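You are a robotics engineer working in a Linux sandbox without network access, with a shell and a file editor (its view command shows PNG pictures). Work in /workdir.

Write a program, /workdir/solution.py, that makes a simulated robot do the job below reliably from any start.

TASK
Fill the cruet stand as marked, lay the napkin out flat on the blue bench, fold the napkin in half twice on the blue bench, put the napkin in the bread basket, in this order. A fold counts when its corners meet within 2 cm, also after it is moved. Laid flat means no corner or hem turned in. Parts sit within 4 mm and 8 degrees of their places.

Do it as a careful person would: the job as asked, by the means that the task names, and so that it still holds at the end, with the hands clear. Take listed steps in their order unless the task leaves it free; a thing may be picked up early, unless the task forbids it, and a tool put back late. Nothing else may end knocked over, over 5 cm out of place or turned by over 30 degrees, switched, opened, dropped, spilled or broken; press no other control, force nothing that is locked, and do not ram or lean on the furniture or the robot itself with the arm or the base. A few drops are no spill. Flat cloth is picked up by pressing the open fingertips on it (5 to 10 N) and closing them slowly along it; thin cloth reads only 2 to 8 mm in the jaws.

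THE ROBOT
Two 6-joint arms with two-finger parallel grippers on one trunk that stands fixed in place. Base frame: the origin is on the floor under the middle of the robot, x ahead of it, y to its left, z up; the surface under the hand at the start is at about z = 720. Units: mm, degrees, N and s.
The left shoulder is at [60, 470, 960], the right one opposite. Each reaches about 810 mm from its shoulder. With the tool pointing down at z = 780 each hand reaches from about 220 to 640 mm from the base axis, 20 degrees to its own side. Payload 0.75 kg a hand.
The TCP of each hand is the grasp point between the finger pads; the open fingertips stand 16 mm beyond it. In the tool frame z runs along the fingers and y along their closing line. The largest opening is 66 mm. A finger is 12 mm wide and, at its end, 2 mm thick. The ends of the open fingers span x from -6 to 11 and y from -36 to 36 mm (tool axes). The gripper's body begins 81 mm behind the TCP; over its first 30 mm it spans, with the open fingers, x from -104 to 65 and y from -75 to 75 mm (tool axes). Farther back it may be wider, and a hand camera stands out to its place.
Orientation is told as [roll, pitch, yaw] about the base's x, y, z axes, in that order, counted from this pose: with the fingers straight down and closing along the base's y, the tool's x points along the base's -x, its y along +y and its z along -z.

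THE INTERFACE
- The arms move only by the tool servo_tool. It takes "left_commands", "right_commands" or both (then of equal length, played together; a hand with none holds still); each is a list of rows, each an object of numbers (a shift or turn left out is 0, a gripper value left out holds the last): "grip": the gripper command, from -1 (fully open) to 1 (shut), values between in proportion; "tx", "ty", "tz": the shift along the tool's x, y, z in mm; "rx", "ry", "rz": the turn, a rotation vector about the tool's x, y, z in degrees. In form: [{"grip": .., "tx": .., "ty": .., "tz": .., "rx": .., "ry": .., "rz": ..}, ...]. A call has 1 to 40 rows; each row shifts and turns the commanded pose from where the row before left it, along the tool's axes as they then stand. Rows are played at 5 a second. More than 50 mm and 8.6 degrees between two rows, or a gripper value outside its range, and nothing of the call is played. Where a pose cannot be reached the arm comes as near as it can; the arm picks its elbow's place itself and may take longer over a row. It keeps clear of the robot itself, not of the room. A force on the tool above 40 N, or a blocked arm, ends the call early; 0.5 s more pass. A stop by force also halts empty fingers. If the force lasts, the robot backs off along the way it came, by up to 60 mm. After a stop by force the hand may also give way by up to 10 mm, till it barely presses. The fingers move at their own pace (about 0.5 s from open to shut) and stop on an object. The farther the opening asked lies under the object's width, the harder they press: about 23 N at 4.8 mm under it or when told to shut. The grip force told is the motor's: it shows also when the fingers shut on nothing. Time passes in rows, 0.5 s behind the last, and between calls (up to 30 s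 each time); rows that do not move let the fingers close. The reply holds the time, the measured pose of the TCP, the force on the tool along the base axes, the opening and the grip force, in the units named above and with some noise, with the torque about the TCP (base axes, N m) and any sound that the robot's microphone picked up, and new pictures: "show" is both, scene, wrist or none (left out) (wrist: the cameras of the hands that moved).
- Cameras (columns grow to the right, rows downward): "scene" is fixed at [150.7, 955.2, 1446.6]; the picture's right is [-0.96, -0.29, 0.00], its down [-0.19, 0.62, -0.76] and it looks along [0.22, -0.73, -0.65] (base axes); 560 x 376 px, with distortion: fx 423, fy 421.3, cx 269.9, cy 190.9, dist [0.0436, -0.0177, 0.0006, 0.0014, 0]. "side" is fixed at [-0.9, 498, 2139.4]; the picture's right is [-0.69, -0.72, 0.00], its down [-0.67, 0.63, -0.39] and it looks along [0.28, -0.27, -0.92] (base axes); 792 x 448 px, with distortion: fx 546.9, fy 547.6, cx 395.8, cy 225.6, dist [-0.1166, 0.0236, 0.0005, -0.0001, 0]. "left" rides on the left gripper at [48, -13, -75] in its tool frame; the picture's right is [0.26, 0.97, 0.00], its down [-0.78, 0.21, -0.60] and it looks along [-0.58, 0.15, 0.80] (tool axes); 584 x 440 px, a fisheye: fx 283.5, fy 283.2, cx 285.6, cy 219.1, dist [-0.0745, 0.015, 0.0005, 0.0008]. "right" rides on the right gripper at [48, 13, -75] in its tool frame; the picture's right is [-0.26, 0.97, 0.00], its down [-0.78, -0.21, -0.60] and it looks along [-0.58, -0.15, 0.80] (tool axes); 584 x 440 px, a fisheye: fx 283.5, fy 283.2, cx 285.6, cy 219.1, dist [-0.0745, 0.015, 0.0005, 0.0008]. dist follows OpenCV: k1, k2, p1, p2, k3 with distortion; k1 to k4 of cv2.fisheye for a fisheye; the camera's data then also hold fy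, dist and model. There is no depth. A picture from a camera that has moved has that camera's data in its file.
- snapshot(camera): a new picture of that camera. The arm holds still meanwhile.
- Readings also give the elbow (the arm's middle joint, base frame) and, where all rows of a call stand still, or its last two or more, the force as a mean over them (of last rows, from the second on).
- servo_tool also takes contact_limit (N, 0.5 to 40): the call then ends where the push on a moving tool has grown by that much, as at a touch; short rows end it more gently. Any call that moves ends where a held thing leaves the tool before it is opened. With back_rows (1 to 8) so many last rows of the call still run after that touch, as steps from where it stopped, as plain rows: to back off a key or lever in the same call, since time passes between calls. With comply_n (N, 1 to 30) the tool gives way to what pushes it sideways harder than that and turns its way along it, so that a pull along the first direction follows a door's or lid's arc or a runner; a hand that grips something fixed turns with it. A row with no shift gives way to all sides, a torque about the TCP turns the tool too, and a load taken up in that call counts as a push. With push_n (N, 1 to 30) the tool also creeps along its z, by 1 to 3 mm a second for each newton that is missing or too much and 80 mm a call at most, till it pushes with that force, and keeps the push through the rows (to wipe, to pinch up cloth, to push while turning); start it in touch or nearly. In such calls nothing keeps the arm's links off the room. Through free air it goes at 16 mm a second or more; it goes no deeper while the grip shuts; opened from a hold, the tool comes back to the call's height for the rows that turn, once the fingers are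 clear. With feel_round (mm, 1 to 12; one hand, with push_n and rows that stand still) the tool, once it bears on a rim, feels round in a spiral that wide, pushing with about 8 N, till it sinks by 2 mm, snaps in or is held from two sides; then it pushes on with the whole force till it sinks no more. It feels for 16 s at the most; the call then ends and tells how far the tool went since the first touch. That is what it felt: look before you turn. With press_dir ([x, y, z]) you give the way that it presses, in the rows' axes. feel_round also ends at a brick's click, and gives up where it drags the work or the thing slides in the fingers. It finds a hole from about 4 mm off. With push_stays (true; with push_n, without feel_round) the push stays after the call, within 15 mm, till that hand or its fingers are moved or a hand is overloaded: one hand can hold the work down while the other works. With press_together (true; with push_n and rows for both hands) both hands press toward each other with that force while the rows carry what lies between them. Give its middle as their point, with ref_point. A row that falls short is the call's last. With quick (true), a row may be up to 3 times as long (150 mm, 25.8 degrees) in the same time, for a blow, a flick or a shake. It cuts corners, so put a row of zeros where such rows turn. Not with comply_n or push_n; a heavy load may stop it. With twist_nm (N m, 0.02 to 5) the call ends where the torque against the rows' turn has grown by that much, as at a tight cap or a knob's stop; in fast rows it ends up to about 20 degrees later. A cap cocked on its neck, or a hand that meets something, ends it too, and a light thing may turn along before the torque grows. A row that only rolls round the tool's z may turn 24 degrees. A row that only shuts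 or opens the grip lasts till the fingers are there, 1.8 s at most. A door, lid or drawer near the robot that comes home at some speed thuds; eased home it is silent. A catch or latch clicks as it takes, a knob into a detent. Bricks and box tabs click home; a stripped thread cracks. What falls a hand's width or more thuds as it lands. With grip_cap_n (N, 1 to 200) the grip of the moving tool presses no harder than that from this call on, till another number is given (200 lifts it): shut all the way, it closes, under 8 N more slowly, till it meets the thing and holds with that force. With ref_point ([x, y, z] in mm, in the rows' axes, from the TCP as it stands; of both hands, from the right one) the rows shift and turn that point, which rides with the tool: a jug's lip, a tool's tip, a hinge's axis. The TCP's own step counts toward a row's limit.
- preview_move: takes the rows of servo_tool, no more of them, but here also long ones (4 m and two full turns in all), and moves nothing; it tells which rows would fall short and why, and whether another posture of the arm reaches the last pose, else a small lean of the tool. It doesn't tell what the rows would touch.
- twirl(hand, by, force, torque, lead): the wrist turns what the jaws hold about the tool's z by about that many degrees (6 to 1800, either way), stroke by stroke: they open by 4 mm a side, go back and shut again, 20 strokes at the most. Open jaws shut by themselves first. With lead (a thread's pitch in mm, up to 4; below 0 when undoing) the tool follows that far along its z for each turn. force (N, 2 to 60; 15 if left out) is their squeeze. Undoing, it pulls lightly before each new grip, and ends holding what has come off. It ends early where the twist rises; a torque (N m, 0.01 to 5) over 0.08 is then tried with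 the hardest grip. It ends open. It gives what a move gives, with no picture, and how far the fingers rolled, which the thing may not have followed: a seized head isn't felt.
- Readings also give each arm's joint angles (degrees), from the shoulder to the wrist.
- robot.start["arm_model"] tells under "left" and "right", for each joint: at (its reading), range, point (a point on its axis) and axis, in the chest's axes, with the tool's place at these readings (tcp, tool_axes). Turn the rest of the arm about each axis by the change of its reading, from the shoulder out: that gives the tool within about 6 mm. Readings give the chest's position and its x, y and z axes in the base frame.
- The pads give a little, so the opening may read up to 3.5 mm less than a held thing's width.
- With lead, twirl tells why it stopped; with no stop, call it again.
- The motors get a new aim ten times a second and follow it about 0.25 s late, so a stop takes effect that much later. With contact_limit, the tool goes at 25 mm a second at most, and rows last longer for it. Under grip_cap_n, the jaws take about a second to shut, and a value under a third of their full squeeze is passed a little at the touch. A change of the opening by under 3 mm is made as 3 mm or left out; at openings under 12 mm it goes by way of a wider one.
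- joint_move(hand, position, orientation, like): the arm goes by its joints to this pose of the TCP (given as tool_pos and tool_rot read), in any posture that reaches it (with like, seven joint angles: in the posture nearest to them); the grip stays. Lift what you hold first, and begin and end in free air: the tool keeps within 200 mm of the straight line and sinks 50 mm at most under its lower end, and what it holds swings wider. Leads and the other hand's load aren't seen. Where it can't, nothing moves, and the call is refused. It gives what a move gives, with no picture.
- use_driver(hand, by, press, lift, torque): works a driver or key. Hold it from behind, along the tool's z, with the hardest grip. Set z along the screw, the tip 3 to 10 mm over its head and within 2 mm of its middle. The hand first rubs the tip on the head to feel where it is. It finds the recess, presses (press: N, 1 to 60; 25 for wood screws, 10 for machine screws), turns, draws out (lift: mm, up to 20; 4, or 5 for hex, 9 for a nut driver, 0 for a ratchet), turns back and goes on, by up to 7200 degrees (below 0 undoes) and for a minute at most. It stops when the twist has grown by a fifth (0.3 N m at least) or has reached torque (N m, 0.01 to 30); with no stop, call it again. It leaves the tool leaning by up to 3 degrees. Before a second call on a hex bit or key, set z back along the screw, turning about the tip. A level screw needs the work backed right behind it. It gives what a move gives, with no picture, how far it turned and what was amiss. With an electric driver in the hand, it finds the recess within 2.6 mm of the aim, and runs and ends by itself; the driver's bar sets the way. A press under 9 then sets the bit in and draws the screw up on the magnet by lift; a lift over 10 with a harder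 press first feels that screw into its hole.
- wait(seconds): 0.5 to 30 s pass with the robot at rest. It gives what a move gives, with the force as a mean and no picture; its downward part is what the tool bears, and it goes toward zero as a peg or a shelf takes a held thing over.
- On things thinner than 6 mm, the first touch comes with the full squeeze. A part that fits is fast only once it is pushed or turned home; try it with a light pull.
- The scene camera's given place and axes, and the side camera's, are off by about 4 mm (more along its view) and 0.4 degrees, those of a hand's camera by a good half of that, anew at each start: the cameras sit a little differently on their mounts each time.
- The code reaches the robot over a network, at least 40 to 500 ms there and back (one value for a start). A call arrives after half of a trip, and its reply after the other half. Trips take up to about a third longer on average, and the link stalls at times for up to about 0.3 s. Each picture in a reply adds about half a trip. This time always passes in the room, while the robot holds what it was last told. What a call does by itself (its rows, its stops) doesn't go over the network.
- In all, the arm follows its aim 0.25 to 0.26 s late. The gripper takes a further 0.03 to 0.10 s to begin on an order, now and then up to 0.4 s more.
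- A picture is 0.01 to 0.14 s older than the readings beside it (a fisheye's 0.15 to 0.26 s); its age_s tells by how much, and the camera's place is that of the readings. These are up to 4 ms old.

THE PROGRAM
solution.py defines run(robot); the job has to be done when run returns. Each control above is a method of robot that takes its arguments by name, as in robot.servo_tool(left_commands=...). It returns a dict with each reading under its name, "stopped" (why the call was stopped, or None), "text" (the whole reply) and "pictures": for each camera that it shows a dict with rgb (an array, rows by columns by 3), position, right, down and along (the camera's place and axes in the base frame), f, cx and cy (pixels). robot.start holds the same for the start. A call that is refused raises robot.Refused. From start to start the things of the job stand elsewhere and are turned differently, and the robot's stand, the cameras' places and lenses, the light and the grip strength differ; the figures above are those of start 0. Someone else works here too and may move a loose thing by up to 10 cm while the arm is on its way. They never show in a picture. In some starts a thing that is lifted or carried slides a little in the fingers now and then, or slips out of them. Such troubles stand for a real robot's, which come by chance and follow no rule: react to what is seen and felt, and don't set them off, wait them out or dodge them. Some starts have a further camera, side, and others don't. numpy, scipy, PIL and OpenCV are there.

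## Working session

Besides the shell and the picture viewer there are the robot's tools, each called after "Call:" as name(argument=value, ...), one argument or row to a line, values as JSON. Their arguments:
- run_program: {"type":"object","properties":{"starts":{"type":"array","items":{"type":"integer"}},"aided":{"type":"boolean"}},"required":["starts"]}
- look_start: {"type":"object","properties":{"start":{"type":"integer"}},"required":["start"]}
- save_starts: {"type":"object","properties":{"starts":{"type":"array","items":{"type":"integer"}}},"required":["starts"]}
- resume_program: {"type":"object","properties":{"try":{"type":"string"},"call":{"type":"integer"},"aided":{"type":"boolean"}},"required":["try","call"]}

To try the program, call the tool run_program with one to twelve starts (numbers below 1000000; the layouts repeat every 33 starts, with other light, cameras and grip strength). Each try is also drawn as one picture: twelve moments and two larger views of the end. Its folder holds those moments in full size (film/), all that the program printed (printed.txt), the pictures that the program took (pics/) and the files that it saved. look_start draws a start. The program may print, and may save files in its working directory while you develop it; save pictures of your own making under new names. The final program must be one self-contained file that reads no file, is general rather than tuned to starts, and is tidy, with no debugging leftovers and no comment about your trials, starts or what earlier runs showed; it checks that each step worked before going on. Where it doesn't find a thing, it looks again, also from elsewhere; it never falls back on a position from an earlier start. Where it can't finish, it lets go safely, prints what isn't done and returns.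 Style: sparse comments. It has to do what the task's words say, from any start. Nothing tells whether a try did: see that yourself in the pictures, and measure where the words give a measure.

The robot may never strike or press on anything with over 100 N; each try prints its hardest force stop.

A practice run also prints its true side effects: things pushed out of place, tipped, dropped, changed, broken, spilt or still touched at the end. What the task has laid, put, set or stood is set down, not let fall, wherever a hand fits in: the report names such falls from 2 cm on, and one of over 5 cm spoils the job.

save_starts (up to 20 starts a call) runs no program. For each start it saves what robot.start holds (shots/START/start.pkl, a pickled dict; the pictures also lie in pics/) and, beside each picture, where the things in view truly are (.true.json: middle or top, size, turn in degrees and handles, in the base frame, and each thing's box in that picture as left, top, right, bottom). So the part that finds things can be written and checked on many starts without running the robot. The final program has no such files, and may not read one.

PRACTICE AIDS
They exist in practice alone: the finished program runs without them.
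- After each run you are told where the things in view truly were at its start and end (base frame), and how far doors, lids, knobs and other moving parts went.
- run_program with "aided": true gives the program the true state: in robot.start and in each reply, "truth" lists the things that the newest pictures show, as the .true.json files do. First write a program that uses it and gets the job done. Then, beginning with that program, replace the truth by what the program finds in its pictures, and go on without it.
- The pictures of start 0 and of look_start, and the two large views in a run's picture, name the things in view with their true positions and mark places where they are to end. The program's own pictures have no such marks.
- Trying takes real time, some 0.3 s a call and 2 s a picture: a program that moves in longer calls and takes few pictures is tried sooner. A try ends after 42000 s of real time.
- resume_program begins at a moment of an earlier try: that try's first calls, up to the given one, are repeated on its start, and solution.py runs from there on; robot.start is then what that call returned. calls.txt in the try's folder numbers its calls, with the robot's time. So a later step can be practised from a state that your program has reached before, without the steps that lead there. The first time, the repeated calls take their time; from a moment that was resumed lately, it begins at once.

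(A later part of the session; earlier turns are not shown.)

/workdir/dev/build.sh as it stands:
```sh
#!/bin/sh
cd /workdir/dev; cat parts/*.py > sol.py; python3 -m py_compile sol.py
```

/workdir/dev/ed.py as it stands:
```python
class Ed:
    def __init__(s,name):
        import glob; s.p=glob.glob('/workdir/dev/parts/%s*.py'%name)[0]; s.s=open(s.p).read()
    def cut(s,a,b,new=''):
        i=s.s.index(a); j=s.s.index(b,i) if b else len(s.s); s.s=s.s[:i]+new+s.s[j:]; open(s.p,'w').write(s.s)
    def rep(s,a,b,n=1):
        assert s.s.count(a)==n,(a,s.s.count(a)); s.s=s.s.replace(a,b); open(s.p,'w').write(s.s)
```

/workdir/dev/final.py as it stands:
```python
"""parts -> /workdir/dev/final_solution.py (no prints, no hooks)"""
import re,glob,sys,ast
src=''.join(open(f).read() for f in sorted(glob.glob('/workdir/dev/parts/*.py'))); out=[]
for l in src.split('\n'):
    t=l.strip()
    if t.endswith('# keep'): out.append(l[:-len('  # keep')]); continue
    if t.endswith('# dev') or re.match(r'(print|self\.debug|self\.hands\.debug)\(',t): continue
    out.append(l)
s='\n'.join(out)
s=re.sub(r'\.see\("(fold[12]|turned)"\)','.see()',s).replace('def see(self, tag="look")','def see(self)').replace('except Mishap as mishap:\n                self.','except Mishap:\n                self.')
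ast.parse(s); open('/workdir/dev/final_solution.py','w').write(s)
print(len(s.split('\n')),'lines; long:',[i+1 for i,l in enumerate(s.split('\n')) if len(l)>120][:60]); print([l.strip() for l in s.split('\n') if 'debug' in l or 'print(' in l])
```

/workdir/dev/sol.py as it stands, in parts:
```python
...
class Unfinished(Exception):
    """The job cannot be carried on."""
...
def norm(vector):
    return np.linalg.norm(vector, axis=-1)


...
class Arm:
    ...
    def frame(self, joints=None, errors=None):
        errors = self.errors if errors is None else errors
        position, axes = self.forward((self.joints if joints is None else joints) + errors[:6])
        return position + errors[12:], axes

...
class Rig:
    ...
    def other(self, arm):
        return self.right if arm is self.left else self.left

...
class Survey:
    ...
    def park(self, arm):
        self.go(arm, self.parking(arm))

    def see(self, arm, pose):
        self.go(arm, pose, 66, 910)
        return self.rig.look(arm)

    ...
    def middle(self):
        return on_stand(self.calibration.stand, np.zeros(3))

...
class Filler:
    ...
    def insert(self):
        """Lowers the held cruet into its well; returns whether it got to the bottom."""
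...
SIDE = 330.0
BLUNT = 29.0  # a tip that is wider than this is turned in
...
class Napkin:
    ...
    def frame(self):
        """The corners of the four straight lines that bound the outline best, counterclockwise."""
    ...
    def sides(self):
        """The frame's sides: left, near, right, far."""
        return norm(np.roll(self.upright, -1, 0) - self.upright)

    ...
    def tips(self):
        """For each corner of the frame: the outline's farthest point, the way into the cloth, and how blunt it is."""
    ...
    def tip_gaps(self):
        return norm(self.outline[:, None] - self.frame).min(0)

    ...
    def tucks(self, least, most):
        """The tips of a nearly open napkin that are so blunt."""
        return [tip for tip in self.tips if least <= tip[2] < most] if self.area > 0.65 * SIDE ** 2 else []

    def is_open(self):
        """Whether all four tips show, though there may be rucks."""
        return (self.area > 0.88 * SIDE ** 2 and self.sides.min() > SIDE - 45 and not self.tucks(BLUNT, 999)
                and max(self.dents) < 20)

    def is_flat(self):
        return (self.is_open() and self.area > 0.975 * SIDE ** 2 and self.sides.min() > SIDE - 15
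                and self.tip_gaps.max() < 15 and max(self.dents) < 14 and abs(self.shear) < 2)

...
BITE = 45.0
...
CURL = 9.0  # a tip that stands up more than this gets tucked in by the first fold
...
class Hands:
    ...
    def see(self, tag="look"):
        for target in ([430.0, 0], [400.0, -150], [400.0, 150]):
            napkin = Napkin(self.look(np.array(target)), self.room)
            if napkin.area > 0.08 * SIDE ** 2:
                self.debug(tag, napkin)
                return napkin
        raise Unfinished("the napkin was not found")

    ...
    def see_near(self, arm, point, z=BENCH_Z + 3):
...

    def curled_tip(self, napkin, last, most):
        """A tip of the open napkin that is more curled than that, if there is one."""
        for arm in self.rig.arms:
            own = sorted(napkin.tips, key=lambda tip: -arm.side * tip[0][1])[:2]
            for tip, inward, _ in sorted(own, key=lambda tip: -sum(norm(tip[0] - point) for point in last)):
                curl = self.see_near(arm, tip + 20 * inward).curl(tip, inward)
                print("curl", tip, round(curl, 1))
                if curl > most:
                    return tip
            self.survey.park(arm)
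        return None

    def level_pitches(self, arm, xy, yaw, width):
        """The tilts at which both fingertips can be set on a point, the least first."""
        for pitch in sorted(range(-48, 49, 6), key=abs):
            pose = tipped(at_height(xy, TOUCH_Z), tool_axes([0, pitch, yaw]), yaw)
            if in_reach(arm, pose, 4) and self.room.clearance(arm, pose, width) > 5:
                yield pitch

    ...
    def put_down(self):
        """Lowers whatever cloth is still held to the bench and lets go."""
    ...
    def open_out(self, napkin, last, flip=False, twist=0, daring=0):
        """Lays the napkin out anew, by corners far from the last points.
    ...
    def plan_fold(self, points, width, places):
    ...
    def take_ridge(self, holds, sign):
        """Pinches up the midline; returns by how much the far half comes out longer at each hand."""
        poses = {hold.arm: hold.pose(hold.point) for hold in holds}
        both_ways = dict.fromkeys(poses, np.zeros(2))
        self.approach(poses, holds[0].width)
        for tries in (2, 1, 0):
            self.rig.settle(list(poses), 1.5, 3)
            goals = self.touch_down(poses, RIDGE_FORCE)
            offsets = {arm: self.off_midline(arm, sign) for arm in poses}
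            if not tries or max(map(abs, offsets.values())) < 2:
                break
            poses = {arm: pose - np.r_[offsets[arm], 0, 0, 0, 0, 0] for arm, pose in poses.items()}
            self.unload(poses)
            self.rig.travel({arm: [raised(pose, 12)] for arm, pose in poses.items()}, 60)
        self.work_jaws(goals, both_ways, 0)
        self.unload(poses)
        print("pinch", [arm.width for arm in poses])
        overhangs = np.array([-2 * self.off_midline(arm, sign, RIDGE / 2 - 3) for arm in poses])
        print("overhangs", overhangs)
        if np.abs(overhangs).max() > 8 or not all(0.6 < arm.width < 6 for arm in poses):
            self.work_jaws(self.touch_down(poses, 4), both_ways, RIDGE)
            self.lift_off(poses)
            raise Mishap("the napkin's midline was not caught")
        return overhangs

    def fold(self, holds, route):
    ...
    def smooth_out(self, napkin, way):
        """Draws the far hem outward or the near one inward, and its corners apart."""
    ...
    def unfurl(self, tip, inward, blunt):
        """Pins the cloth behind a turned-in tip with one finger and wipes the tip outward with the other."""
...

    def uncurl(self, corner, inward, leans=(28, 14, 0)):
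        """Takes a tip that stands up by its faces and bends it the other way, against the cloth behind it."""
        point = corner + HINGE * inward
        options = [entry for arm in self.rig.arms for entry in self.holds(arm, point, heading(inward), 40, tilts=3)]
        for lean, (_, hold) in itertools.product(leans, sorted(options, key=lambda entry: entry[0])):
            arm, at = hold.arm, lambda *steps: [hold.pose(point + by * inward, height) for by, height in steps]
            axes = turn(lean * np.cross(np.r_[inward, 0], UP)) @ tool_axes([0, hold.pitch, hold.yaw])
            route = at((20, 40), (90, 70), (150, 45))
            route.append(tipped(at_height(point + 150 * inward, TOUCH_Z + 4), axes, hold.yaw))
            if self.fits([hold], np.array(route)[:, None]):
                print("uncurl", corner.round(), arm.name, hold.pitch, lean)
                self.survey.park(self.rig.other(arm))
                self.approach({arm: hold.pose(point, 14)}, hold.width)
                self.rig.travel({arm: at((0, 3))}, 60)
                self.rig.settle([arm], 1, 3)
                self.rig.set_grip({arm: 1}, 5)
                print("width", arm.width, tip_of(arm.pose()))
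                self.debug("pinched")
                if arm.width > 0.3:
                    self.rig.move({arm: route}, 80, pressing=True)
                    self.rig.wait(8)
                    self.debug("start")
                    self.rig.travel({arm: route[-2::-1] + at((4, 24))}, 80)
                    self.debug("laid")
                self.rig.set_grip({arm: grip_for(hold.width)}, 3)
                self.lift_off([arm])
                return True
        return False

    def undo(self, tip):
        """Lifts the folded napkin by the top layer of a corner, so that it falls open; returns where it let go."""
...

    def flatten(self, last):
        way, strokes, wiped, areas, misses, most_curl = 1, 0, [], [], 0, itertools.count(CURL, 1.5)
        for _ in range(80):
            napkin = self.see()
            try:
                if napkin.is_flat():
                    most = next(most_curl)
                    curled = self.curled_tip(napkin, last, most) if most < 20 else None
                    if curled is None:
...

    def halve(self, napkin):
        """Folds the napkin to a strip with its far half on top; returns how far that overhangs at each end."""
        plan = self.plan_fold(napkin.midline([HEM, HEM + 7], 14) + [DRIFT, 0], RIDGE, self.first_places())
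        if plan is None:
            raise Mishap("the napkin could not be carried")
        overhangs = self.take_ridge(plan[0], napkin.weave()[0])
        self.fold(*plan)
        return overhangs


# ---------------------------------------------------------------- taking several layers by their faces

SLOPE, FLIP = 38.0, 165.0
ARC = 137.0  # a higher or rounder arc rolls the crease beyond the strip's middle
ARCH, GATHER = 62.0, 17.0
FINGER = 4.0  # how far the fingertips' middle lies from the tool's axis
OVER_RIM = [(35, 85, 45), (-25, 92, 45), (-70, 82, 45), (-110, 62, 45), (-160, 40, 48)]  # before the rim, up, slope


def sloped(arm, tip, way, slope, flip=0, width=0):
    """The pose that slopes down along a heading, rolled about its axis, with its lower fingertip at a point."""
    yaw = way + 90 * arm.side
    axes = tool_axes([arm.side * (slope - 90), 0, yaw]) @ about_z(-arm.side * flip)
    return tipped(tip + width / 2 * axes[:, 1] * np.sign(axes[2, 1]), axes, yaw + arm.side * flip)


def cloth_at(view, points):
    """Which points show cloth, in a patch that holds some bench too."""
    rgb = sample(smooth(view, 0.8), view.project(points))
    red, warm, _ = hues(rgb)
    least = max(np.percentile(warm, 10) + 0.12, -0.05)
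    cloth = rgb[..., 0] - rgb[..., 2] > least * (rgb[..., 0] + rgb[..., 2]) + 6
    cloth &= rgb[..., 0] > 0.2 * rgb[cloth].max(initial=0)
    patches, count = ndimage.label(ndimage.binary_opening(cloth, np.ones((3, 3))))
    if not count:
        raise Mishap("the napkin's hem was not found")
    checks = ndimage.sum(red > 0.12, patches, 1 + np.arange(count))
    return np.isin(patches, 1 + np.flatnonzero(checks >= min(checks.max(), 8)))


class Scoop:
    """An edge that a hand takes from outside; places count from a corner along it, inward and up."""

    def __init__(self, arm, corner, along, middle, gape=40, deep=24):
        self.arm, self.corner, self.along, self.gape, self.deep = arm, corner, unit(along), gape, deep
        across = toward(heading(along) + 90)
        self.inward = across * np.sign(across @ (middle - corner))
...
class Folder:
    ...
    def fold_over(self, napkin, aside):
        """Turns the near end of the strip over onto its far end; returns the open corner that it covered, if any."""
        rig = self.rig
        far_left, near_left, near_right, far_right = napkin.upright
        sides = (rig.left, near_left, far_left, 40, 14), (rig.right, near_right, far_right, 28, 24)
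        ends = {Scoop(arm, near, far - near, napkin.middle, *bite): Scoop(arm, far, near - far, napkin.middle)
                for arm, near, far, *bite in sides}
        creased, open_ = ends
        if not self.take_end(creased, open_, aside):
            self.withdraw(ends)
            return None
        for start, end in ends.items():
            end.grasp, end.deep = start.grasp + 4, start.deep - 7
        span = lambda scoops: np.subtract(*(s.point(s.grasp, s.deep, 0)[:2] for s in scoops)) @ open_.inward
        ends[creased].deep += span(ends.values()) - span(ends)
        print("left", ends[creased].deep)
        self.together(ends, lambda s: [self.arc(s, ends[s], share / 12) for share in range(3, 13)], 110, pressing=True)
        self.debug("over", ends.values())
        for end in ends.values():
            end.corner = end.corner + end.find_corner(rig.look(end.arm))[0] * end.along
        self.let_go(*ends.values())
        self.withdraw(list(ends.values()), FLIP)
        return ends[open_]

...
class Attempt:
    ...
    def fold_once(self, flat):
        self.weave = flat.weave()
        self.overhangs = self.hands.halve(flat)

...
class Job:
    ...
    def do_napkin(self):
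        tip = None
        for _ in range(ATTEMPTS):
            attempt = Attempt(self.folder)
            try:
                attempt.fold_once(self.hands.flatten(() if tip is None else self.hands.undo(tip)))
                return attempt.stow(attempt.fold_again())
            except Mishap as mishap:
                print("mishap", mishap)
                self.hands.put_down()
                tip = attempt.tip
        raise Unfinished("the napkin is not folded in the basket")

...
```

```bash
cd /workdir/dev; cat > e5.py <<'EOF'
from ed import Ed
e=Ed('70')
e.rep("at((0, 3))","at((0, 1.5))")
e.rep("def uncurl(self, corner, inward, leans=(28, 14, 0)):","def uncurl(self, corner, inward):")
e.rep("itertools.product(leans, sorted(options","itertools.product((28, 14, 0), sorted(options")
e.cut('    def curled_tip(self','    def level_pitches(','''    def curl_of(self, napkin, index):
        tip, inward, _ = napkin.tips[index]
        arm = self.rig.left if tip[1] > napkin.middle[1] else self.rig.right
        self.survey.park(self.rig.other(arm))
        curl = self.see_near(arm, tip + 20 * inward).curl(tip, inward)
        print("curl", tip, round(curl, 1))
        return curl

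''')
e.cut('    def flatten(self','    def halve(')
e.cut('        return overhangs\n' if 0 else '        self.fold(*plan)\n',None,'''        self.fold(*plan)
        return overhangs


def is_new(point, points):
    return all(norm(point - other) > 60 for other in points)


class Flattener:
    """Works on the napkin till it lies flat; last holds the points where it is not to be taken next."""

    def __init__(self, hands, last):
        self.hands, self.last = hands, last
        self.way, self.most_curl, self.misses, self.areas = 1, CURL + 3, 0, []
        self.strokes, self.wiped, self.passed, self.bent = 0, [], [], []

    def flatten(self):
        for _ in range(80):
            napkin = self.hands.see()
            try:
                if self.mend_curl(napkin):
                    continue
                if napkin.is_flat():
                    return napkin
                if not (self.wipe(napkin) or self.smooth(napkin)):
                    self.lay_anew(napkin)
            except Mishap:
                self.hands.put_down()
                self.misses, self.areas = self.misses + 1, self.areas[:-1]
        raise Unfinished("the napkin could not be laid flat")

    def mend_curl(self, napkin):
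        """Looks from near at the tips of a nearly flat napkin; tells whether one was curled and had to be worked on."""
        gaps, flat = napkin.tip_gaps, napkin.is_flat()
        lefts = napkin.frame[:, 1] > napkin.middle[1]
        for index in np.lexsort((-gaps, lefts != lefts[np.argmax(gaps)])) if napkin.is_flat(6) else ():
            corner, inward = napkin.frame[index], napkin.tips[index][1]
            if gaps[index] > 13 or flat and is_new(corner, self.passed):
                curl = self.hands.curl_of(napkin, index)
                if curl > CURL and is_new(corner, self.bent):
                    self.bent.append(corner)
                    if self.hands.uncurl(corner, inward):
                        return True
                if curl > self.most_curl:
                    self.most_curl += 1.5
                    self.last = [other for other in napkin.frame if abs(other[0] - corner[0]) > SIDE / 2]
                    self.lay_anew(napkin)
                    return True
                self.passed.append(corner)
        return False

    def wipe(self, napkin):
        fresh = [tuck for tuck in napkin.tucks(26, 85) if is_new(tuck[0], self.wiped)]
        self.wiped += [point for point, _, _ in fresh]
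        return any([self.hands.unfurl(*tuck) for tuck in fresh])

    def smooth(self, napkin):
        if self.strokes > 2 or not napkin.is_open():
            return False
        first = -self.way if self.strokes else np.sign(self.last[0][0] - napkin.middle[0]) if self.last else 1
        self.strokes += 1
        for self.way in (first, -first):
            if self.hands.smooth_out(napkin, self.way):
                return True
        return False

    def lay_anew(self, napkin):
        hands, areas = self.hands, self.areas
        under = [point for point, _, _ in napkin.tucks(BLUNT, 62) if napkin.area > 0.93 * SIDE ** 2]
        areas.append(napkin.area / SIDE ** 2)
        stuck = len(areas) > 2 and areas[-1] < min(0.7, areas[-3] + 0.1)
        hands.width = (BITE, 66, 56)[self.misses % 3]
        self.strokes, self.wiped, self.passed, self.bent = 0, [], [], []
        self.last = hands.open_out(napkin, under or self.last, bool(under), stuck * hands.chance.choice((90, -90)),
                                   0.3 * stuck + 0.3 * (self.misses // 2))
        self.misses, self.areas = 0, [] if stuck else areas
''')
e.rep('''        plan = self.plan_fold(napkin.midline''','''        for arm in self.rig.arms:
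            self.survey.park(arm)
        plan = self.plan_fold(napkin.midline''')
e=Ed('60')
e.rep('''    def is_flat(self):
        return (self.is_open() and self.area > 0.975 * SIDE ** 2 and self.sides.min() > SIDE - 15
                and self.tip_gaps.max() < 15 and max(self.dents) < 14 and abs(self.shear) < 2)''','''    def is_flat(self, slack=0):
        return (self.is_open() and self.area > 0.975 * SIDE ** 2 and self.sides.min() > SIDE - 15 - slack
                and max(self.tip_gaps.max() - 1, *self.dents) < 14 + slack and abs(self.shear) < 2 + slack / 3)''')
e=Ed('80')
e.rep("attempt.fold_once(self.hands.flatten(() if tip is None else self.hands.undo(tip)))","attempt.fold_once(Flattener(self.hands, () if tip is None else self.hands.undo(tip)).flatten())")
e=Ed('75')
e.rep("start.grasp + 4, start.deep - 7","start.grasp + 4, start.deep - 8")
EOF
python3 e5.py; bash build.sh; python3 -m pyflakes sol.py 2>/dev/null | head; grep -n "def stereo" -A16 x_k.py | cut -c1-200
```

```text
2:def stereo(D,views,p,tag,oc=None,h=65):
3-    grid=Grid(p-h,p+h,0.5); ims=[]
4-    for v in views:
5-        im=np.ascontiguousarray((255*(orth(v,grid,721)[0]/255.)**.7).astype(np.uint8)[::-1,::-1])
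6-        for q in (() if oc is None else oc):
7-            c=(np.array(grid.shape)-1-grid.cell(v.on_plane(v.project(q),721)))[::-1]
8-            cv2.circle(im,tuple(np.clip(c,-99,999).round().astype(int).tolist()),2,(0,255,0),-1)
9-        ims.append(im)
10-    keepview('near%02d.pkl'%D.k,*views,p=p,oc=oc,tag=tag,room=D.room); D.put(np.hstack(ims),tag)
11-def relax(H,tip,inward,D=52,gather=10,first=22,last=7,force=6):
12-    options=[e for arm in H.rig.arms for e in H.holds(arm,tip+(D+first)/2*inward,heading(inward),D,(0,),3)]
13-    hold=min(options,key=lambda e:e[0])[1]; arm=hold.arm; pose=hold.pose(hold.point)
14-    H.approach({arm:pose},D-first); H.rig.settle([arm],1.5,3)
15-    H.work_jaws(H.touch_down({arm:pose},force),{arm:inward},D-last); w=arm.width
16-    print('  outer finger',(tip_of(arm.pose())[:2]-tip)@inward-w/2,w)
17-    H.work_jaws({arm:arm.goal},{arm:inward},D-last-gather); print('  gathered',w-arm.width)
18-    H.lift_off([arm]); return arm
```

```bash
cd /workdir/dev; cat ../solution.py; cat x_u.py; bash build.sh; python3 final.py; wc final_solution.py; ls parts
```

```text
import sys; sys.path.insert(0,'/workdir/dev')
from x_w import *
def run(robot): unc(robot,1,[{},{}])
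from x_a3 import *
from x_k import stereo
import traceback, sol
Room.doubtful={}
def run(robot,END=2600):
    D=Dev(robot); g,J=D.g,D.J; dbg=D.H.debug; st={}; D.K.debug=lambda tag,s=():D.say(tag)
    def debug(tag,N=None,marks=()):
        if tag=='args': return save('args%02d.pkl'%D.k,marks)
        if tag=='near':
            print('pic%d near'%D.k); return stereo(D,*marks,st['tag'],st.get('oc'))
        if N is not None and not D.aided: print('%4d pic%d %s'%(g.reply['time_s'],D.k,tag))
        dbg(tag,N,marks)
        if N is not None: st['tag']=tag; st['oc']=inside(D.t['own_corners'],*D.ref) if D.aided and D.t else None
        if tag=='look' and g.reply['time_s']>END: raise Unfinished('dev time')
    D.H.debug=debug; sol.Job=lambda robot:J; cb=J.clear_bench
    def clear_bench():
        if D.aided: print('SEATED',seated(g))
        D.mark(); cb(); D.mark()
    J.clear_bench=clear_bench; se=J.filler.search
    def search(v):
        if g.reply['time_s']>900: raise Unfinished('dev time')
        return se(v)
    J.filler.search=search
    with quiet():
        try:
            if D.label=='start': sol.run(robot)
            else: J.do_napkin(); J.finish()
        except Exception: traceback.print_exc(file=sys.stdout)
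    print(open('out.txt').readlines()[-1])
3132 lines; long: []
['print("Stopped: %s. Not done: %s." % (trouble, "; ".join(list(steps)[index:])))', 'print("The cruet stand is filled and the folded napkin is in the bread basket.")']
  3131  18718 157449 final_solution.py
10_base.py
20_stand.py
30_room.py
40_things.py
50_survey.py
52_mover.py
55_fill.py
60_napkin.py
70_cloth.py
75_scoop.py
80_job.py
```

```bash
cd /workdir; cat > solution.py <<'E'
import sys; sys.path.insert(0,'/workdir/dev')
import x_u
def run(robot): x_u.run(robot,2000)
E
cat dev/rep.sh; cat dev/parts/80_job.py
```

```text
for d in ../runs/$1_start*; do echo -n "${d##*start} "; grep -E "^(lag |left [-0-9]|clamp |under |mouth|mishap|SEATED|overh)|overhangs|RESULT .*(crooked|open)|JUDGE" $d/out.txt | sed -E 's/^off.*overhangs/\n  OV/; s/^overhangs/\n  OV/; s/([0-9]\.[0-9])[0-9]+/\1/g; s/mishap the napkin.s/!/; s/mishap the/!/; s/the .*//; s/clamp ([0-9.]+) .*/C\1/; s/mouth \[.*\]/\n     M/; s/under /u/; s/lag /L/; s/RESULT/R/; s/ +/ /g' | tr '\n' ' ' | sed -E 's/ +M /\n     M /g; s/ +OV/\n  OV/g'; echo; done | cut -c1-330


# ---------------------------------------------------------------- the job

ATTEMPTS = 20
CREEP = 3.0  # how far the strip's resting end is drawn aside by the second fold
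STRIP_SPREAD, STACK_SPREAD = 13.0, 17.0  # how far apart the layers' corners may be reckoned to lie


def require(condition, trouble):
    if not condition:
        raise Mishap(trouble)


class Attempt:
    """One go at folding and stowing the flat napkin.

    Offsets tell how far corners stand back from the outermost one, across the first fold and along it.
    """

    def __init__(self, folder):
        self.folder, self.hands, self.survey = folder, folder.hands, folder.survey
        self.tip = self.weave = self.overhangs = self.upper = self.lower = self.bottom = None

    def top_offset(self, napkin, index, signs, z=BENCH_Z + 4):
        self.tip, offset = self.hands.inspect(napkin, index, signs, z)
        return offset

    def judge(self, offsets, most):
        spread = max(norm(np.subtract(a, b)) for a, b in itertools.combinations(offsets, 2))
        print("JUDGE", np.round(offsets, 1).tolist(), spread.round(1))
        require(spread < most, "the napkin's corners do not meet")

    def judge_stack(self, top):
        second = np.where(np.minimum(top, self.bottom) > 3, 0, top + self.upper)
        self.judge([top, second, self.bottom, self.bottom + self.lower], STACK_SPREAD)

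    def fold_once(self, flat):
        self.weave = flat.weave()
        self.overhangs = self.hands.halve(flat)

    def check_strip(self):
        strip = self.hands.see("fold1")
        self.tip = strip.upright[3]
        require(strip.is_strip(), "the first fold is crooked")
        self.upper = self.top_offset(strip, 2, self.weave[::-1] * [-1, 1])[::-1]
        self.lower = np.maximum(self.top_offset(strip, 3, self.weave), [self.overhangs[0], 0.75 * self.upper[1]])
        self.judge([[0, 0], self.upper, self.lower, [max(self.overhangs[1], 0), 0]], STRIP_SPREAD)
        return strip

    def fold_again(self):
        for aside in (0, 8, -5, 13):
            covered = self.folder.fold_over(self.check_strip(), aside)
            if covered:
                break
        require(covered, "the strip's layers were not all caught")
        square = self.hands.see("fold2")
        print("sides", square.sides, square.area / SIDE ** 2)
        require(square.is_square(), "the second fold is crooked")
        require(square.sides[2] > SIDE / 2 - 8 and square.area > 0.232 * SIDE ** 2, "the second fold has a pleat")
        top = self.top_offset(square, 3, -self.weave)
        print("covered", covered.corner, self.tip)
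        self.bottom = np.maximum(-covered.place(at_height(self.tip, BENCH_Z))[1::-1] - [CREEP, 0], 0)
        self.judge_stack(top)
        return square

    def stow(self, square):
        self.survey.park(self.hands.rig.left)
        self.survey.see_basket()
        square = self.folder.face_basket(square)
        for aside, thickness in ((0, 2.15), (12, 2.15), (-12, 2.05), (6, 1.7), (-6, 1.7)):
            self.tip = square.upright[0]
            require(square.is_square(), "the folds came open")
            if self.folder.stow(square, aside, thickness):
                break
            square = self.hands.see("turned")
        square = self.folder.see_stowed()
        self.tip = square.upright[0]
        print("sides", square.sides, square.area / SIDE ** 2)
        require(square.is_square(), "the folds came open")
        require(square.sides[1] < SIDE / 2 + 8 and square.area < 0.265 * SIDE ** 2, "the layers have slid apart")
        self.judge_stack(self.top_offset(square, 0, -self.weave, BASKET_FLOOR + 5))


class Job:
    def __init__(self, robot):
        self.rig = Rig(robot)
        self.survey = Survey(self.rig)
        self.mover = Mover(self.rig, self.survey)
        self.filler = Filler(self.rig, self.survey, self.mover)
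        self.hands = Hands(self.rig, self.survey)
        self.folder = Folder(self.hands)

    def do_napkin(self):
        tip = None
        for _ in range(ATTEMPTS):
            attempt = Attempt(self.folder)
            try:
                attempt.fold_once(Flattener(self.hands, () if tip is None else self.hands.undo(tip)).flatten())
                return attempt.stow(attempt.fold_again())
            except Mishap as mishap:
                print("mishap", mishap)
                self.hands.put_down()
                tip = attempt.tip
        raise Unfinished("the napkin is not folded in the basket")

    def clear_bench(self):
        self.survey.park(self.rig.left)
        self.survey.see_basket()
        self.survey.park(self.rig.right)
        self.survey.find_stand()
        self.mover.make_room()

    def free_hands(self):
        if self.filler.held:
            self.filler.recover()
        self.hands.put_down()

    def attempt(self, step):
        """Carries out a step, beginning it again after a mishap."""
        for _ in range(3):
            try:
                return step()
            except Mishap as mishap:
                trouble = mishap
                with contextlib.suppress(Mishap):
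                    self.free_hands()
        raise Unfinished(trouble)

    def finish(self):
        self.mover.put_back()
        self.folder.see_stowed()
        self.survey.park(self.rig.right)

    def give_up(self, troubles):
        for step in (self.free_hands, self.mover.put_back):
            with contextlib.suppress(*troubles):
                step()


def run(robot):
    job = Job(robot)
    steps = {"filling the cruet stand": lambda: job.filler.fill(job.survey.begin()),
             "making room on the bench": job.clear_bench,
             "spreading and folding the napkin and putting it in the basket": job.do_napkin,
             "putting the stand and the basket back": job.finish}
    troubles = (Unfinished, Mishap, robot.Refused, ValueError, IndexError, cv2.error)
    for index, step in enumerate(steps.values()):
        try:
            job.attempt(step)
        except troubles as trouble:
            job.give_up(troubles)
            print("Stopped: %s. Not done: %s." % (trouble, "; ".join(list(steps)[index:])))  # keep
            return
    print("The cruet stand is filled and the folded napkin is in the bread basket.")  # keep
```

Call:
run_program(
  starts=[73,74,75],
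)

```text
start 73: the program ran to its end; ended at 2065 s after 1249 calls; force stops 0; side effects: none; picture: runs/155_start73/film.png
truly, at the start (base frame, mm): cruet stand middle [279.0, 280.0, 798.0], turned -78.0 degrees; oil flask middle [461.0, 335.0, 783.0], turned 7.0 degrees; vinegar flask middle [563.0, 305.0, 783.0], turned -68.0 degrees; salt shaker middle [650.0, 92.0, 752.0], turned -96.0 degrees; pepper shaker middle [431.0, 243.0, 752.0], turned 104.0 degrees; toothpick pot middle [571.0, 111.0, 753.0], turned -142.0 degrees; napkin middle [363.0, -3.0, 740.0], its own corners [[295.0, -1.0, 721.0], [373.0, -113.0, 723.0], [374.0, 73.0, 747.0], [333.0, 113.0, 725.0]], 23% lying open; blue bench top [440.0, -40.0, 720.0], turned -90.0 degrees; bread basket top [355.0, -360.0, 726.0], turned -90.0 degrees
truly, at the end (base frame, mm): cruet stand middle [310.0, 285.0, 798.0], turned -79.0 degrees; oil flask middle [328.0, 333.0, 791.0], turned -10.0 degrees; vinegar flask middle [345.0, 248.0, 791.0], turned 13.0 degrees; salt shaker middle [265.0, 334.0, 760.0], turned -156.0 degrees; pepper shaker middle [285.0, 223.0, 760.0], turned -124.0 degrees; toothpick pot middle [274.0, 278.0, 761.0], turned -109.0 degrees; napkin middle [461.0, -56.0, 730.0], its own corners [[331.0, 125.0, 727.0], [464.0, -65.0, 723.0], [642.0, -153.0, 722.0], [445.0, -14.0, 721.0]], 33% lying open; blue bench top [440.0, -40.0, 720.0], turned -90.0 degrees; bread basket top [359.0, -358.0, 726.0], turned -91.0 degrees; bread basket middle [359.0, -358.0, 735.0], turned -91.0 degrees
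Stopped: dev time. Not done: spreading and folding the napkin and putting it in the basket; putting the stand and the basket back.

start 74: the program ran to its end; ended at 1264 s after 902 calls; force stops 0; side effects: none; picture: runs/155_start74/film.png
truly, at the start (base frame, mm): cruet stand middle [321.0, 403.0, 798.0], turned -84.0 degrees; oil flask middle [387.0, 566.0, 783.0], turned 9.0 degrees; vinegar flask middle [448.0, 458.0, 783.0], turned -168.0 degrees; salt shaker middle [500.0, 372.0, 752.0], turned 114.0 degrees; pepper shaker middle [546.0, 271.0, 752.0], turned 164.0 degrees; toothpick pot middle [487.0, 537.0, 753.0], turned 34.0 degrees; napkin middle [419.0, 93.0, 740.0], its own corners [[357.0, 101.0, 721.0], [449.0, 6.0, 721.0], [428.0, 176.0, 748.0], [354.0, 200.0, 721.0]], 20% lying open; blue bench top [490.0, 110.0, 720.0], turned -90.0 degrees; bread basket top [405.0, -210.0, 726.0], turned -90.0 degrees; bread basket middle [405.0, -210.0, 735.0], turned -90.0 degrees
truly, at the end (base frame, mm): cruet stand middle [328.0, 404.0, 798.0], turned -84.0 degrees; oil flask middle [353.0, 449.0, 791.0], turned -15.0 degrees; vinegar flask middle [360.0, 363.0, 791.0], turned -25.0 degrees; salt shaker middle [286.0, 456.0, 760.0], turned 80.0 degrees; pepper shaker middle [298.0, 345.0, 760.0], turned -162.0 degrees; toothpick pot middle [292.0, 400.0, 761.0], turned 67.0 degrees; napkin middle [409.0, -210.0, 729.0], its own corners [[484.0, -139.0, 739.0], [484.0, -128.0, 728.0], [490.0, -129.0, 728.0], [488.0, -130.0, 727.0]], 25% lying open; blue bench top [490.0, 110.0, 720.0], turned -90.0 degrees; bread basket top [408.0, -203.0, 726.0], turned -90.0 degrees
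The cruet stand is filled and the folded napkin is in the bread basket.

start 75: the program ran to its end; ended at 2077 s after 1357 calls; force stops 0; side effects: none; picture: runs/155_start75/film.png
truly, at the start (base frame, mm): cruet stand middle [246.0, 331.0, 798.0], turned -105.0 degrees; oil flask middle [419.0, 473.0, 783.0], turned -111.0 degrees; vinegar flask middle [531.0, 250.0, 783.0], turned 98.0 degrees; salt shaker middle [341.0, 179.0, 752.0], turned -87.0 degrees; pepper shaker middle [459.0, 201.0, 752.0], turned 26.0 degrees; toothpick pot middle [438.0, 311.0, 753.0], turned 91.0 degrees; napkin middle [337.0, -23.0, 739.0], its own corners [[270.0, -25.0, 727.0], [329.0, -123.0, 723.0], [405.0, 48.0, 738.0], [300.0, 106.0, 721.0]], 24% lying open; blue bench top [390.0, 10.0, 720.0], turned -90.0 degrees; bread basket top [305.0, -310.0, 726.0], turned -90.0 degrees; bread basket middle [305.0, -310.0, 735.0], turned -90.0 degrees; leaflet middle [763.0, 4.0, 903.0], turned -89.0 degrees
truly, at the end (base frame, mm): cruet stand middle [281.0, 337.0, 798.0], turned -106.0 degrees; oil flask middle [319.0, 371.0, 791.0], turned -161.0 degrees; vinegar flask middle [296.0, 289.0, 791.0], turned 157.0 degrees; salt shaker middle [261.0, 401.0, 760.0], turned -59.0 degrees; pepper shaker middle [230.0, 292.0, 760.0], turned 88.0 degrees; toothpick pot middle [247.0, 347.0, 761.0], turned 92.0 degrees; napkin middle [378.0, -6.0, 722.0], its own corners [[233.0, 165.0, 721.0], [256.0, -139.0, 721.0], [533.0, -178.0, 727.0], [536.0, 147.0, 727.0]], 88% lying open; blue bench top [390.0, 10.0, 720.0], turned -90.0 degrees; bread basket top [305.0, -311.0, 726.0], turned -90.0 degrees; bread basket middle [305.0, -311.0, 735.0],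 turned -90.0 degrees
Stopped: dev time. Not done: spreading and folding the napkin and putting it in the basket; putting the stand and the basket back.
```

```bash
cd /workdir/dev; bash rep.sh 155; cut -c1-170 ../runs/155_start73/out.txt | tail -n +30 | head -220
```

```text
73 
74 mishap a cruet slipped out of
  OV [2.7 0.2] JUDGE [[0.0, 0.0], [1.0, 2.0], [2.7, 1.5], [0.2, 0.0]] 3.1
     M 48.2 2.5 u0.3 JUDGE [[0.0, 0.0], [2.0, 2.0], [2.7, 1.5], [0.2, 0.0]] 3.1
     M 55.3 2.0
     M 59.2 0.6
     M 64.1 1.3 JUDGE [[0.0, 0.0], [2.0, 1.1], [2.7, 0.9], [0.2, 0.0]] 2.9
     M 53.4 3.2 u0.0 L14 -0.4 L7 -1.3 L0 1.9 L-7 6.0 u0.0 left 4.6 JUDGE [[5.0, 2.0], [7.0, 3.2], [0.0, 1.1], [2.7, 1.9]] 7.3 JUDGE [[2.9, 0.6], [4.9, 1.8], [0.0, 1.1], [2.7, 1.9]] 5.0 
75 
  OV [0.6 0.5] JUDGE [[0.0, 0.0], [1.9, 1.9], [2.4, 9.0], [0.5, 0.0]] 9.3
     M 45.6 12.5 u0.0 L14 0.3 L7 2.8 L0 7.8 u0.0 left 15.2 JUDGE [[14.4, 9.2], [16.3, 11.1], [0.0, 0.0], [2.4, 9.0]] 19.7 ! corners do not meet 
place 11.6 [350.  241.7 789.6   0.  -20.   61.9]
slide 0.5 0.7
aim 137 0.98
   well [-0.3  0.2  0.3]
aim 132 0.94
   well [-0.5  0.6  0.4]
off [ 0.3 -0.6  5.4]
down [-0.4  0.7 -0.6  0.2  0.  -0.3]
down [-0.4  0.9 -0.5 -0.   0.1  0. ]
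plan toothpick pot 7.3 [574.1 110.3 769.    0.  -20.  -35. ]
check toothpick pot [-0.2 -0.7  0. ]
hover [1.3 1.  0. ] 0.8863636363636364
width 32.5 [ 1.1  0.5  0.3  0.4 -0.2 -0.2]
held 0.44140807076707317
place 8.3 [280.  272.6 777.8   0.  -20.   -1.9]
slide 0.0 0.92
aim 126 0.81
   well [-0.8  0.1  0.5]
aim 115 0.8
   well [-0.8 -0.   0.7]
off [0.1 0.9 4.6]
aim 122 0.93
   well [-0.6  0.1  0.7]
off [-0.6 -1.7  5.3]
down [ 1.   1.   2.5 -0.5 -0.3  0.5]
down [ 0.3  0.8  0.2  0.1  0.  -0.4]
plan salt shaker 7.8 [654.5  90.5 775.    0.  -40.  -32.5]
check salt shaker [-0.5  0.6  0. ]
hover [0.7 0.3 0. ] 0.8717948717948718
width 32.8 [-1.   0.3 -1.5 -0.1  0.3  0.3]
held 0.14021050140356947
place 8.0 [268.7 328.8 781.5   0.  -40.  -94.3]
slide 1.5 0.51
aim 58 0.83
   well [-1.1  1.6  0.8]
aim 70 0.89
   well [-1.3  1.8  0.7]
off [0.6 0.6 5.2]
aim 69 0.85
   well [-1.2  1.7  0.6]
off [0.  0.3 4.6]
down [ 1.  -0.6  0.2  0.2 -0.3 -0.1]
down [ 1.6 -1.6  5.9  0.9 -0.4 -0.5]
aim 66 0.81
   well [-0.7  2.   0.7]
off [-0.4 -2.4  5. ]
aim 70 0.9
   well [-0.8  2.6  0.8]
off [ 0.1 -0.7  5.4]
down [-0.9 -0.  -0.1 -0.6 -0.2  0.5]
down [-0.3 -1.7  5.3  0.3 -0.5 -0.4]
aim 69 0.87
   well [-0.9  4.5  0.8]
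off [-0.6  0.3  4.8]
down [ 0.8  0.  -0.7  0.1 -0.1 -0.2]
down [ 1.1 -1.2  5.1  1.1 -0.5 -1.2]
set down at -1
draw 3.2 [11.6  0. ]
plan salt shaker 9.0 [500.  380.  775.    0.  -30.  -41.5]
check salt shaker [5.  0.1 0. ]
hover [-0.2 -0.1  0. ] 0.8636363636363636
width 33.1 [-1.2  0.7 -0.9 -0.  -0.2 -0. ]
held 1.4498071297628932
place 9.3 [275.4 330.5 782.    0.  -30.  -83.3]
slide 0.5 0.48
aim 73 0.96
   well [0.2 0.9 1.4]
aim 64 0.95
   well [-0.1  0.6  1. ]
off [-1.3 -0.1  5.1]
aim 67 0.98
   well [-0.1  0.7  1. ]
off [ 0.5 -0.6  5. ]
down [-0.6 -0.4  0.6  0.1  0.1  0. ]
down [ 0.9  0.1  0.5 -0.2  0.1  0.4]
plan pepper shaker 8.8 [ 435.2  241.8  775.     0.   -20.  -141.3]
check pepper shaker [0.4 0.5 0. ]
hover [ 0.3 -0.2  0. ] 0.8863636363636364
width 32.8 [-0.1  0.3 -1.9 -0.1 -0.1  0.2]
held -0.1543169850197004
place 8.1 [297.4 217.9 781.1   0.  -20.   -6.7]
slide -0.5 0.82
aim 60 0.38
set down at -6
plan pepper shaker 9.0 [500.  380.  775.    0.  -30.  -41.5]
check pepper shaker [-2.4  3.2  0. ]
hover None 0
locate pepper shaker 9 upright 0.00 lying 0.41 [557.4 348.6 736.5] -49
locate pepper shaker 2 upright 0.00 lying 0.55 [559.5 350.3 736.5] -54
lift pepper shaker 2 [array([587.9, 311.6, 743. ,   0. ,   0. , -53.8]), array([523.2, 167.3, 743. ,   0. ,   0. ,  66. ]), False]
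swing 0 40 13
width 33.1 [ 1.4  0.1  0.5  0.2 -0.2 -0.2]
swing 0 30 36
set down at -6
swing 0 23 30
locate pepper shaker 2 upright 0.00 lying 0.64 [505.5 121.2 736.5] 68
lift pepper shaker 5 [array([523.8, 165.6, 743. ,   0. ,  45. ,  67.6]), array([500. , 380. , 768. ,   0. , -45. , -51.5]), True]
swing 0 40 37
width 32.8 [-3.4  1.2 -3.   1.  -0.1  0.6]
swing 0 30 55
set down at -6
swing 40 40 41
plan pepper shaker 9.0 [502.1 377.3 775.    0.  -30.  -41.8]
check pepper shaker [6.1 0.2 0. ]
hover [-2.7 -3.4  0. ] 0.6818181818181818
width 32.8 [-1.7 -1.4  0.  -0.5  0.1  0.3]
held 1.7335698203621213
place 14.3 [295.1 215.9 782.8   0.  -30.   43.2]
slide -0.5 0.92
aim 63 0.32
set down at -6
plan pepper shaker 9.0 [500.  380.  775.    0.  -10.  -11.5]
check pepper shaker [ 0.8 -0.1  0. ]
hover [0.3 0.7 0. ] 0.8181818181818182
width 32.8 [-1.6  1.6 -0.3 -0.2  0.5  0.6]
held -0.569762380868875
place 17.1 [296.5 216.8 782.8   0.  -10.   53.1]
slide -0.5 0.88
aim 66 0.95
   well [-0.  -0.4  2.3]
aim 62 0.9
   well [-0.4 -0.4  2.6]
off [ 0.1 -0.2  4.4]
down [ 0.5  0.4 -1.7 -0.2 -0.2 -0.1]
down [-0.1  0.5 -1.  -0.3 -0.  -0.3]
inspect oil flask 0.02
inspect vinegar flask 0.08
inspect toothpick pot 0.0
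inspect salt shaker 0.25
inspect pepper shaker 0.01
OFF left 801.2 [ 289.1  272.9 1062.3    0.    -0.2    0. ] [ 5.1  5.5  3.7  0.1 -0.1  0.3] 35 left joints allow a turn about the tool's z of: [210.0, -130.0]
draw 2.9 [ 0. 67.]
draw 11.3 [ 34.  -13.6]
 843 pic0 look
   seen 0.216 [133. 216. 110. 187.]  [ 6. 24.  6. 12.] [19. 14.] [17, 56, 16, 13] 
trail [314. 112.] 0.37 left 0 45.0
pinch [(2.9, array([359.8,  75.9, 723.2]))]
 892 pic1 look
   seen 0.490 [314. 170. 266. 263.]  [19. 19. 29. 13.] [64. 21.] [40, 17, 16, 36] 
spread [([590.0, 275.0], 0.16), ([558.0, 1.0], 0.72)] 1  45.0
OFF left 898.0 [575.8 239.8 799.    0.    0.  -22. ] [ 4.5 -6.5  6.6 -0.2 -0.7 -0.3] 16 left joints allow a turn about the tool's z of: [170.0, -170.0] / right joints all
pinch [(3.2, array([566.8, 223.8, 720.4])), (2.0, array([527.3,  48.6, 725.6]))]
span 220.0 [3.2, 2.0]
 945 pic2 look
   seen 0.714 [288. 227. 319. 292.]  [ 8. 14. 18.  6.] [13. 10.] [17, 19, 14, 14] 
spread [([308.0, -62.0], 0.78), ([600.0, -128.0], 0.5)] -1  45.0
pinch [(2.0, array([362.7, -30. , 725.1])), (1.7, array([579.7, -78.5, 724.6]))]
span 264.0 [2.0, 1.7]
1000 pic3 look
   seen 0.996 [331. 339. 328. 322.] 0.6 [ 4. 25.  4. 10.] [19.  7.] [18, 67, 12, 14] 
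unfurl [ 534. -161.] 67 right 0 0
OFF right 1008.4 [ 502.4 -126.2  799.    -3.     0.    42.4] [-0.9  5.3 -6.   0.3  0.2  0.2] 18 right joints allow a turn about the tool's z of: [180.0, -170.0]
1027 pic4 look
   seen 0.997 [332. 338. 327. 324.] 0.5 [ 3. 24.  5. 11.] [17.  6.] [17, 69, 12, 14] 
spread [([573.0, 144.0], 0.78), ([239.0, 156.0], 0.63)] -1  45.0
pinch [(2.0, array([522.4, 105.8, 720.6])), (2.0, array([282.4, 126.9, 727.1]))]
span 287.0 [2.6, 2.0]
OFF left 1059.5 [ 650.6  147.5 1034.9  -40.8  -10.9   49.1] [ 0.9 -1.5 -8.4  0.7  0.2  0.3] 21 left joints allow a turn about the tool's z of: [250.0, -100.0] / right joi
STOP left 1064.1 stopped in row 12 (left hand): the held thing left the tool; the commanded pose is now the [ 1.7 -1.5  1.3] [138.1   5.2 114.3]
STOP right 1064.1 stopped in row 12 (left hand): the held thing left the tool; the commanded pose is now the [-4.6 -3.  -1.4] [140.6  -8.2 117. ]
lost stopped in row 12 (left hand): the held thing left the tool; the commanded pose is now the measured one [0.3, 2.0]
1079 pic5 look
   seen 0.549 [204. 230. 263. 294.]  [ 9. 14. 27. 20.] [33. 21.] [38, 18, 71, 106] 
trail [402.  35.] 0.74 left -90 66
pinch [(2.0, array([471.5,  28.3, 726.2]))]
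OFF left 1101.0 [ 482.3   22.8  798.8    2.4   -7.8 -100.4] [-8.3  3.4  3.8 -0.   0.   0.2] 7 left joints allow a turn about the tool's z of: [120.0, -230.0]
1136 pic6 look
   seen 0.335 [178. 262. 105. 389.]  [30. 16. 15.  1.] [45. 20.] [12, 19, 26, 14] 
spread [([438.0, 194.0], 0.08), ([378.0, -79.0], 0.07)] -1  45.0
pinch [(2.0, array([473.5, 148.7, 722.5])), (0.0, array([428.5, -58. , 723.5]))]
lost None [2.0, 0.0]
1172 pic7 look
   seen 0.286 [204. 218.  69. 314.]  [ 3. 18. 11. 13.] [37. 33.] [20, 60, 15, 16] 
spread [([336.0, 115.0], -0.22), ([381.0, -82.0], -0.0)] -1  66
OFF right 1181.2 [425.3 -62.3 799.    0.    0.  -81. ] [-1.1  5.   6.5  0.   0.2  0. ] 21 left joints allow a turn about the tool's z of: [300.0, -40.0] / right joints al
pinch [(3.2, array([416.1, 105.8, 721.3])), (2.6, array([453. , -58.1, 722.3]))]
span 247.0 [2.9, 2.6]
1237 pic8 look
   seen 0.352 [625. 396. 232. 260.]  [273.  22.  16.  13.] [44. 24.] [82, 17, 11, 16] 
spread [([216.0, 164.0], 0.15), ([231.0, -163.0], 0.24)] -1  45.0
pinch [(2.6, array([261.7, 130.3, 725.5])), (0.0, array([ 270.3, -116.3,  722. ]))]
lost None [2.6, 0.0]
1277 pic9 look
   seen 0.300 [134. 186. 196. 392.]  [ 5. 21.  7. 18.] [36. 21.] [18, 21, 12, 77] 
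spread [([542.0, 80.0], 0.1), ([258.0, -112.0], 0.22)] 1  66
pinch [(2.0, array([459.8,  96.8, 726.6])), (1.7, array([247. , -31.3, 722.6]))]
span 312.0 [2.0, 2.0]
1336 pic10 look
   seen 0.523 [288. 318.  61. 398.]  [ 2.  6. 11. 13.] [12. 12.] [18, 27, 27, 35] 
spread [([415.0, -25.0], 0.4), ([625.0, -246.0], 0.51)] -1  45.0
OFF right 1342.0 [ 622.1 -207.8  798.2    0.   -18.    -3. ] [-5.5 -8.6 -4.1 -0.9  0.6  0.1] 15 left joints allow a turn about the tool's z of: [140.0, -210.0] / right jo
pinch [(2.0, array([472.3, -14.5, 723.2])), (2.0, array([ 625.6, -187.8,  721.9]))]
span 255.0 [2.0, 2.0]
1387 pic11 look
   seen 0.948 [313. 333. 327. 317.] 4.1 [ 7. 15.  8. 10.] [10.  4.] [13, 33, 22, 27] 
unfurl [ 543. -138.] 33 right -6 0
unfurl [239. 153.] 28 left -24 0
OFF right 1435.2 [ 328.3 -129.2 1093.5    0.   -10.3   51.8] [-1.1 -7.  -3.8 -0.2  0.4 -0.5] 37 left joints allow a turn about the tool's z of: [170.0, -170.0] / right jo
1436 pic12 look
   seen 0.943 [312. 332. 326. 315.] 4.6 [ 7. 15.  8.  8.] [10.  5.] [10, 33, 21, 25] 
spread [([237.0, 157.0], 0.6), ([239.0, -171.0], 0.51)] 1 FLIP 45.0
pinch [(2.0, array([283. , 117.3, 722.1])), (2.0, array([ 276.7, -128.3,  724. ]))]
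span 273.0 [2.0, 2.0]
OFF right 1467.5 [ 212.6 -133.  1038.7   -0.   -12.   -45. ] [-6.9  1.6  3.8  0.5  0.3  0.2] 33 left joints allow a turn about the tool's z of: [290.0, -60.0] / right joi
1490 pic13 look
   seen 0.786 [242. 322. 276. 343.]  [12.  7.  2.  9.] [8. 5.] [29, 14, 14, 15] 
unfurl [ 258. -110.] 30 right -12 0
1517 pic14 look
   seen 0.782 [243. 319. 275. 344.]  [11.  7.  2.  9.] [8. 5.] [28, 14, 14, 11] 
spread [([527.0, 185.0], 0.56), ([517.0, -158.0], 0.61)] 1  45.0
pinch [(2.3, array([481.1, 142.8, 723. ])), (2.3, array([ 477. , -114.4,  723.8]))]
span 281.0 [2.9, 2.3]
1566 pic15 look
   seen 0.772 [248. 340. 285. 308.]  [15. 10. 21. 19.] [17. 12.] [28, 15, 69, 23] 
unfurl [358. -90.] 28 right 0 0
unfurl [634. 131.] 69 left -30 0
1612 pic16 look
   seen 0.770 [247. 337. 285. 311.]  [14. 12. 16. 18.] [13. 11.] [29, 14, 36, 23] 
spread [([418.0, 229.0], 0.57), ([352.0, -96.0], 0.59)] -1  45.0
pinch [(2.3, array([443.6, 178.8, 724.2])), (2.0, array([396.9, -62. , 724.4]))]
```

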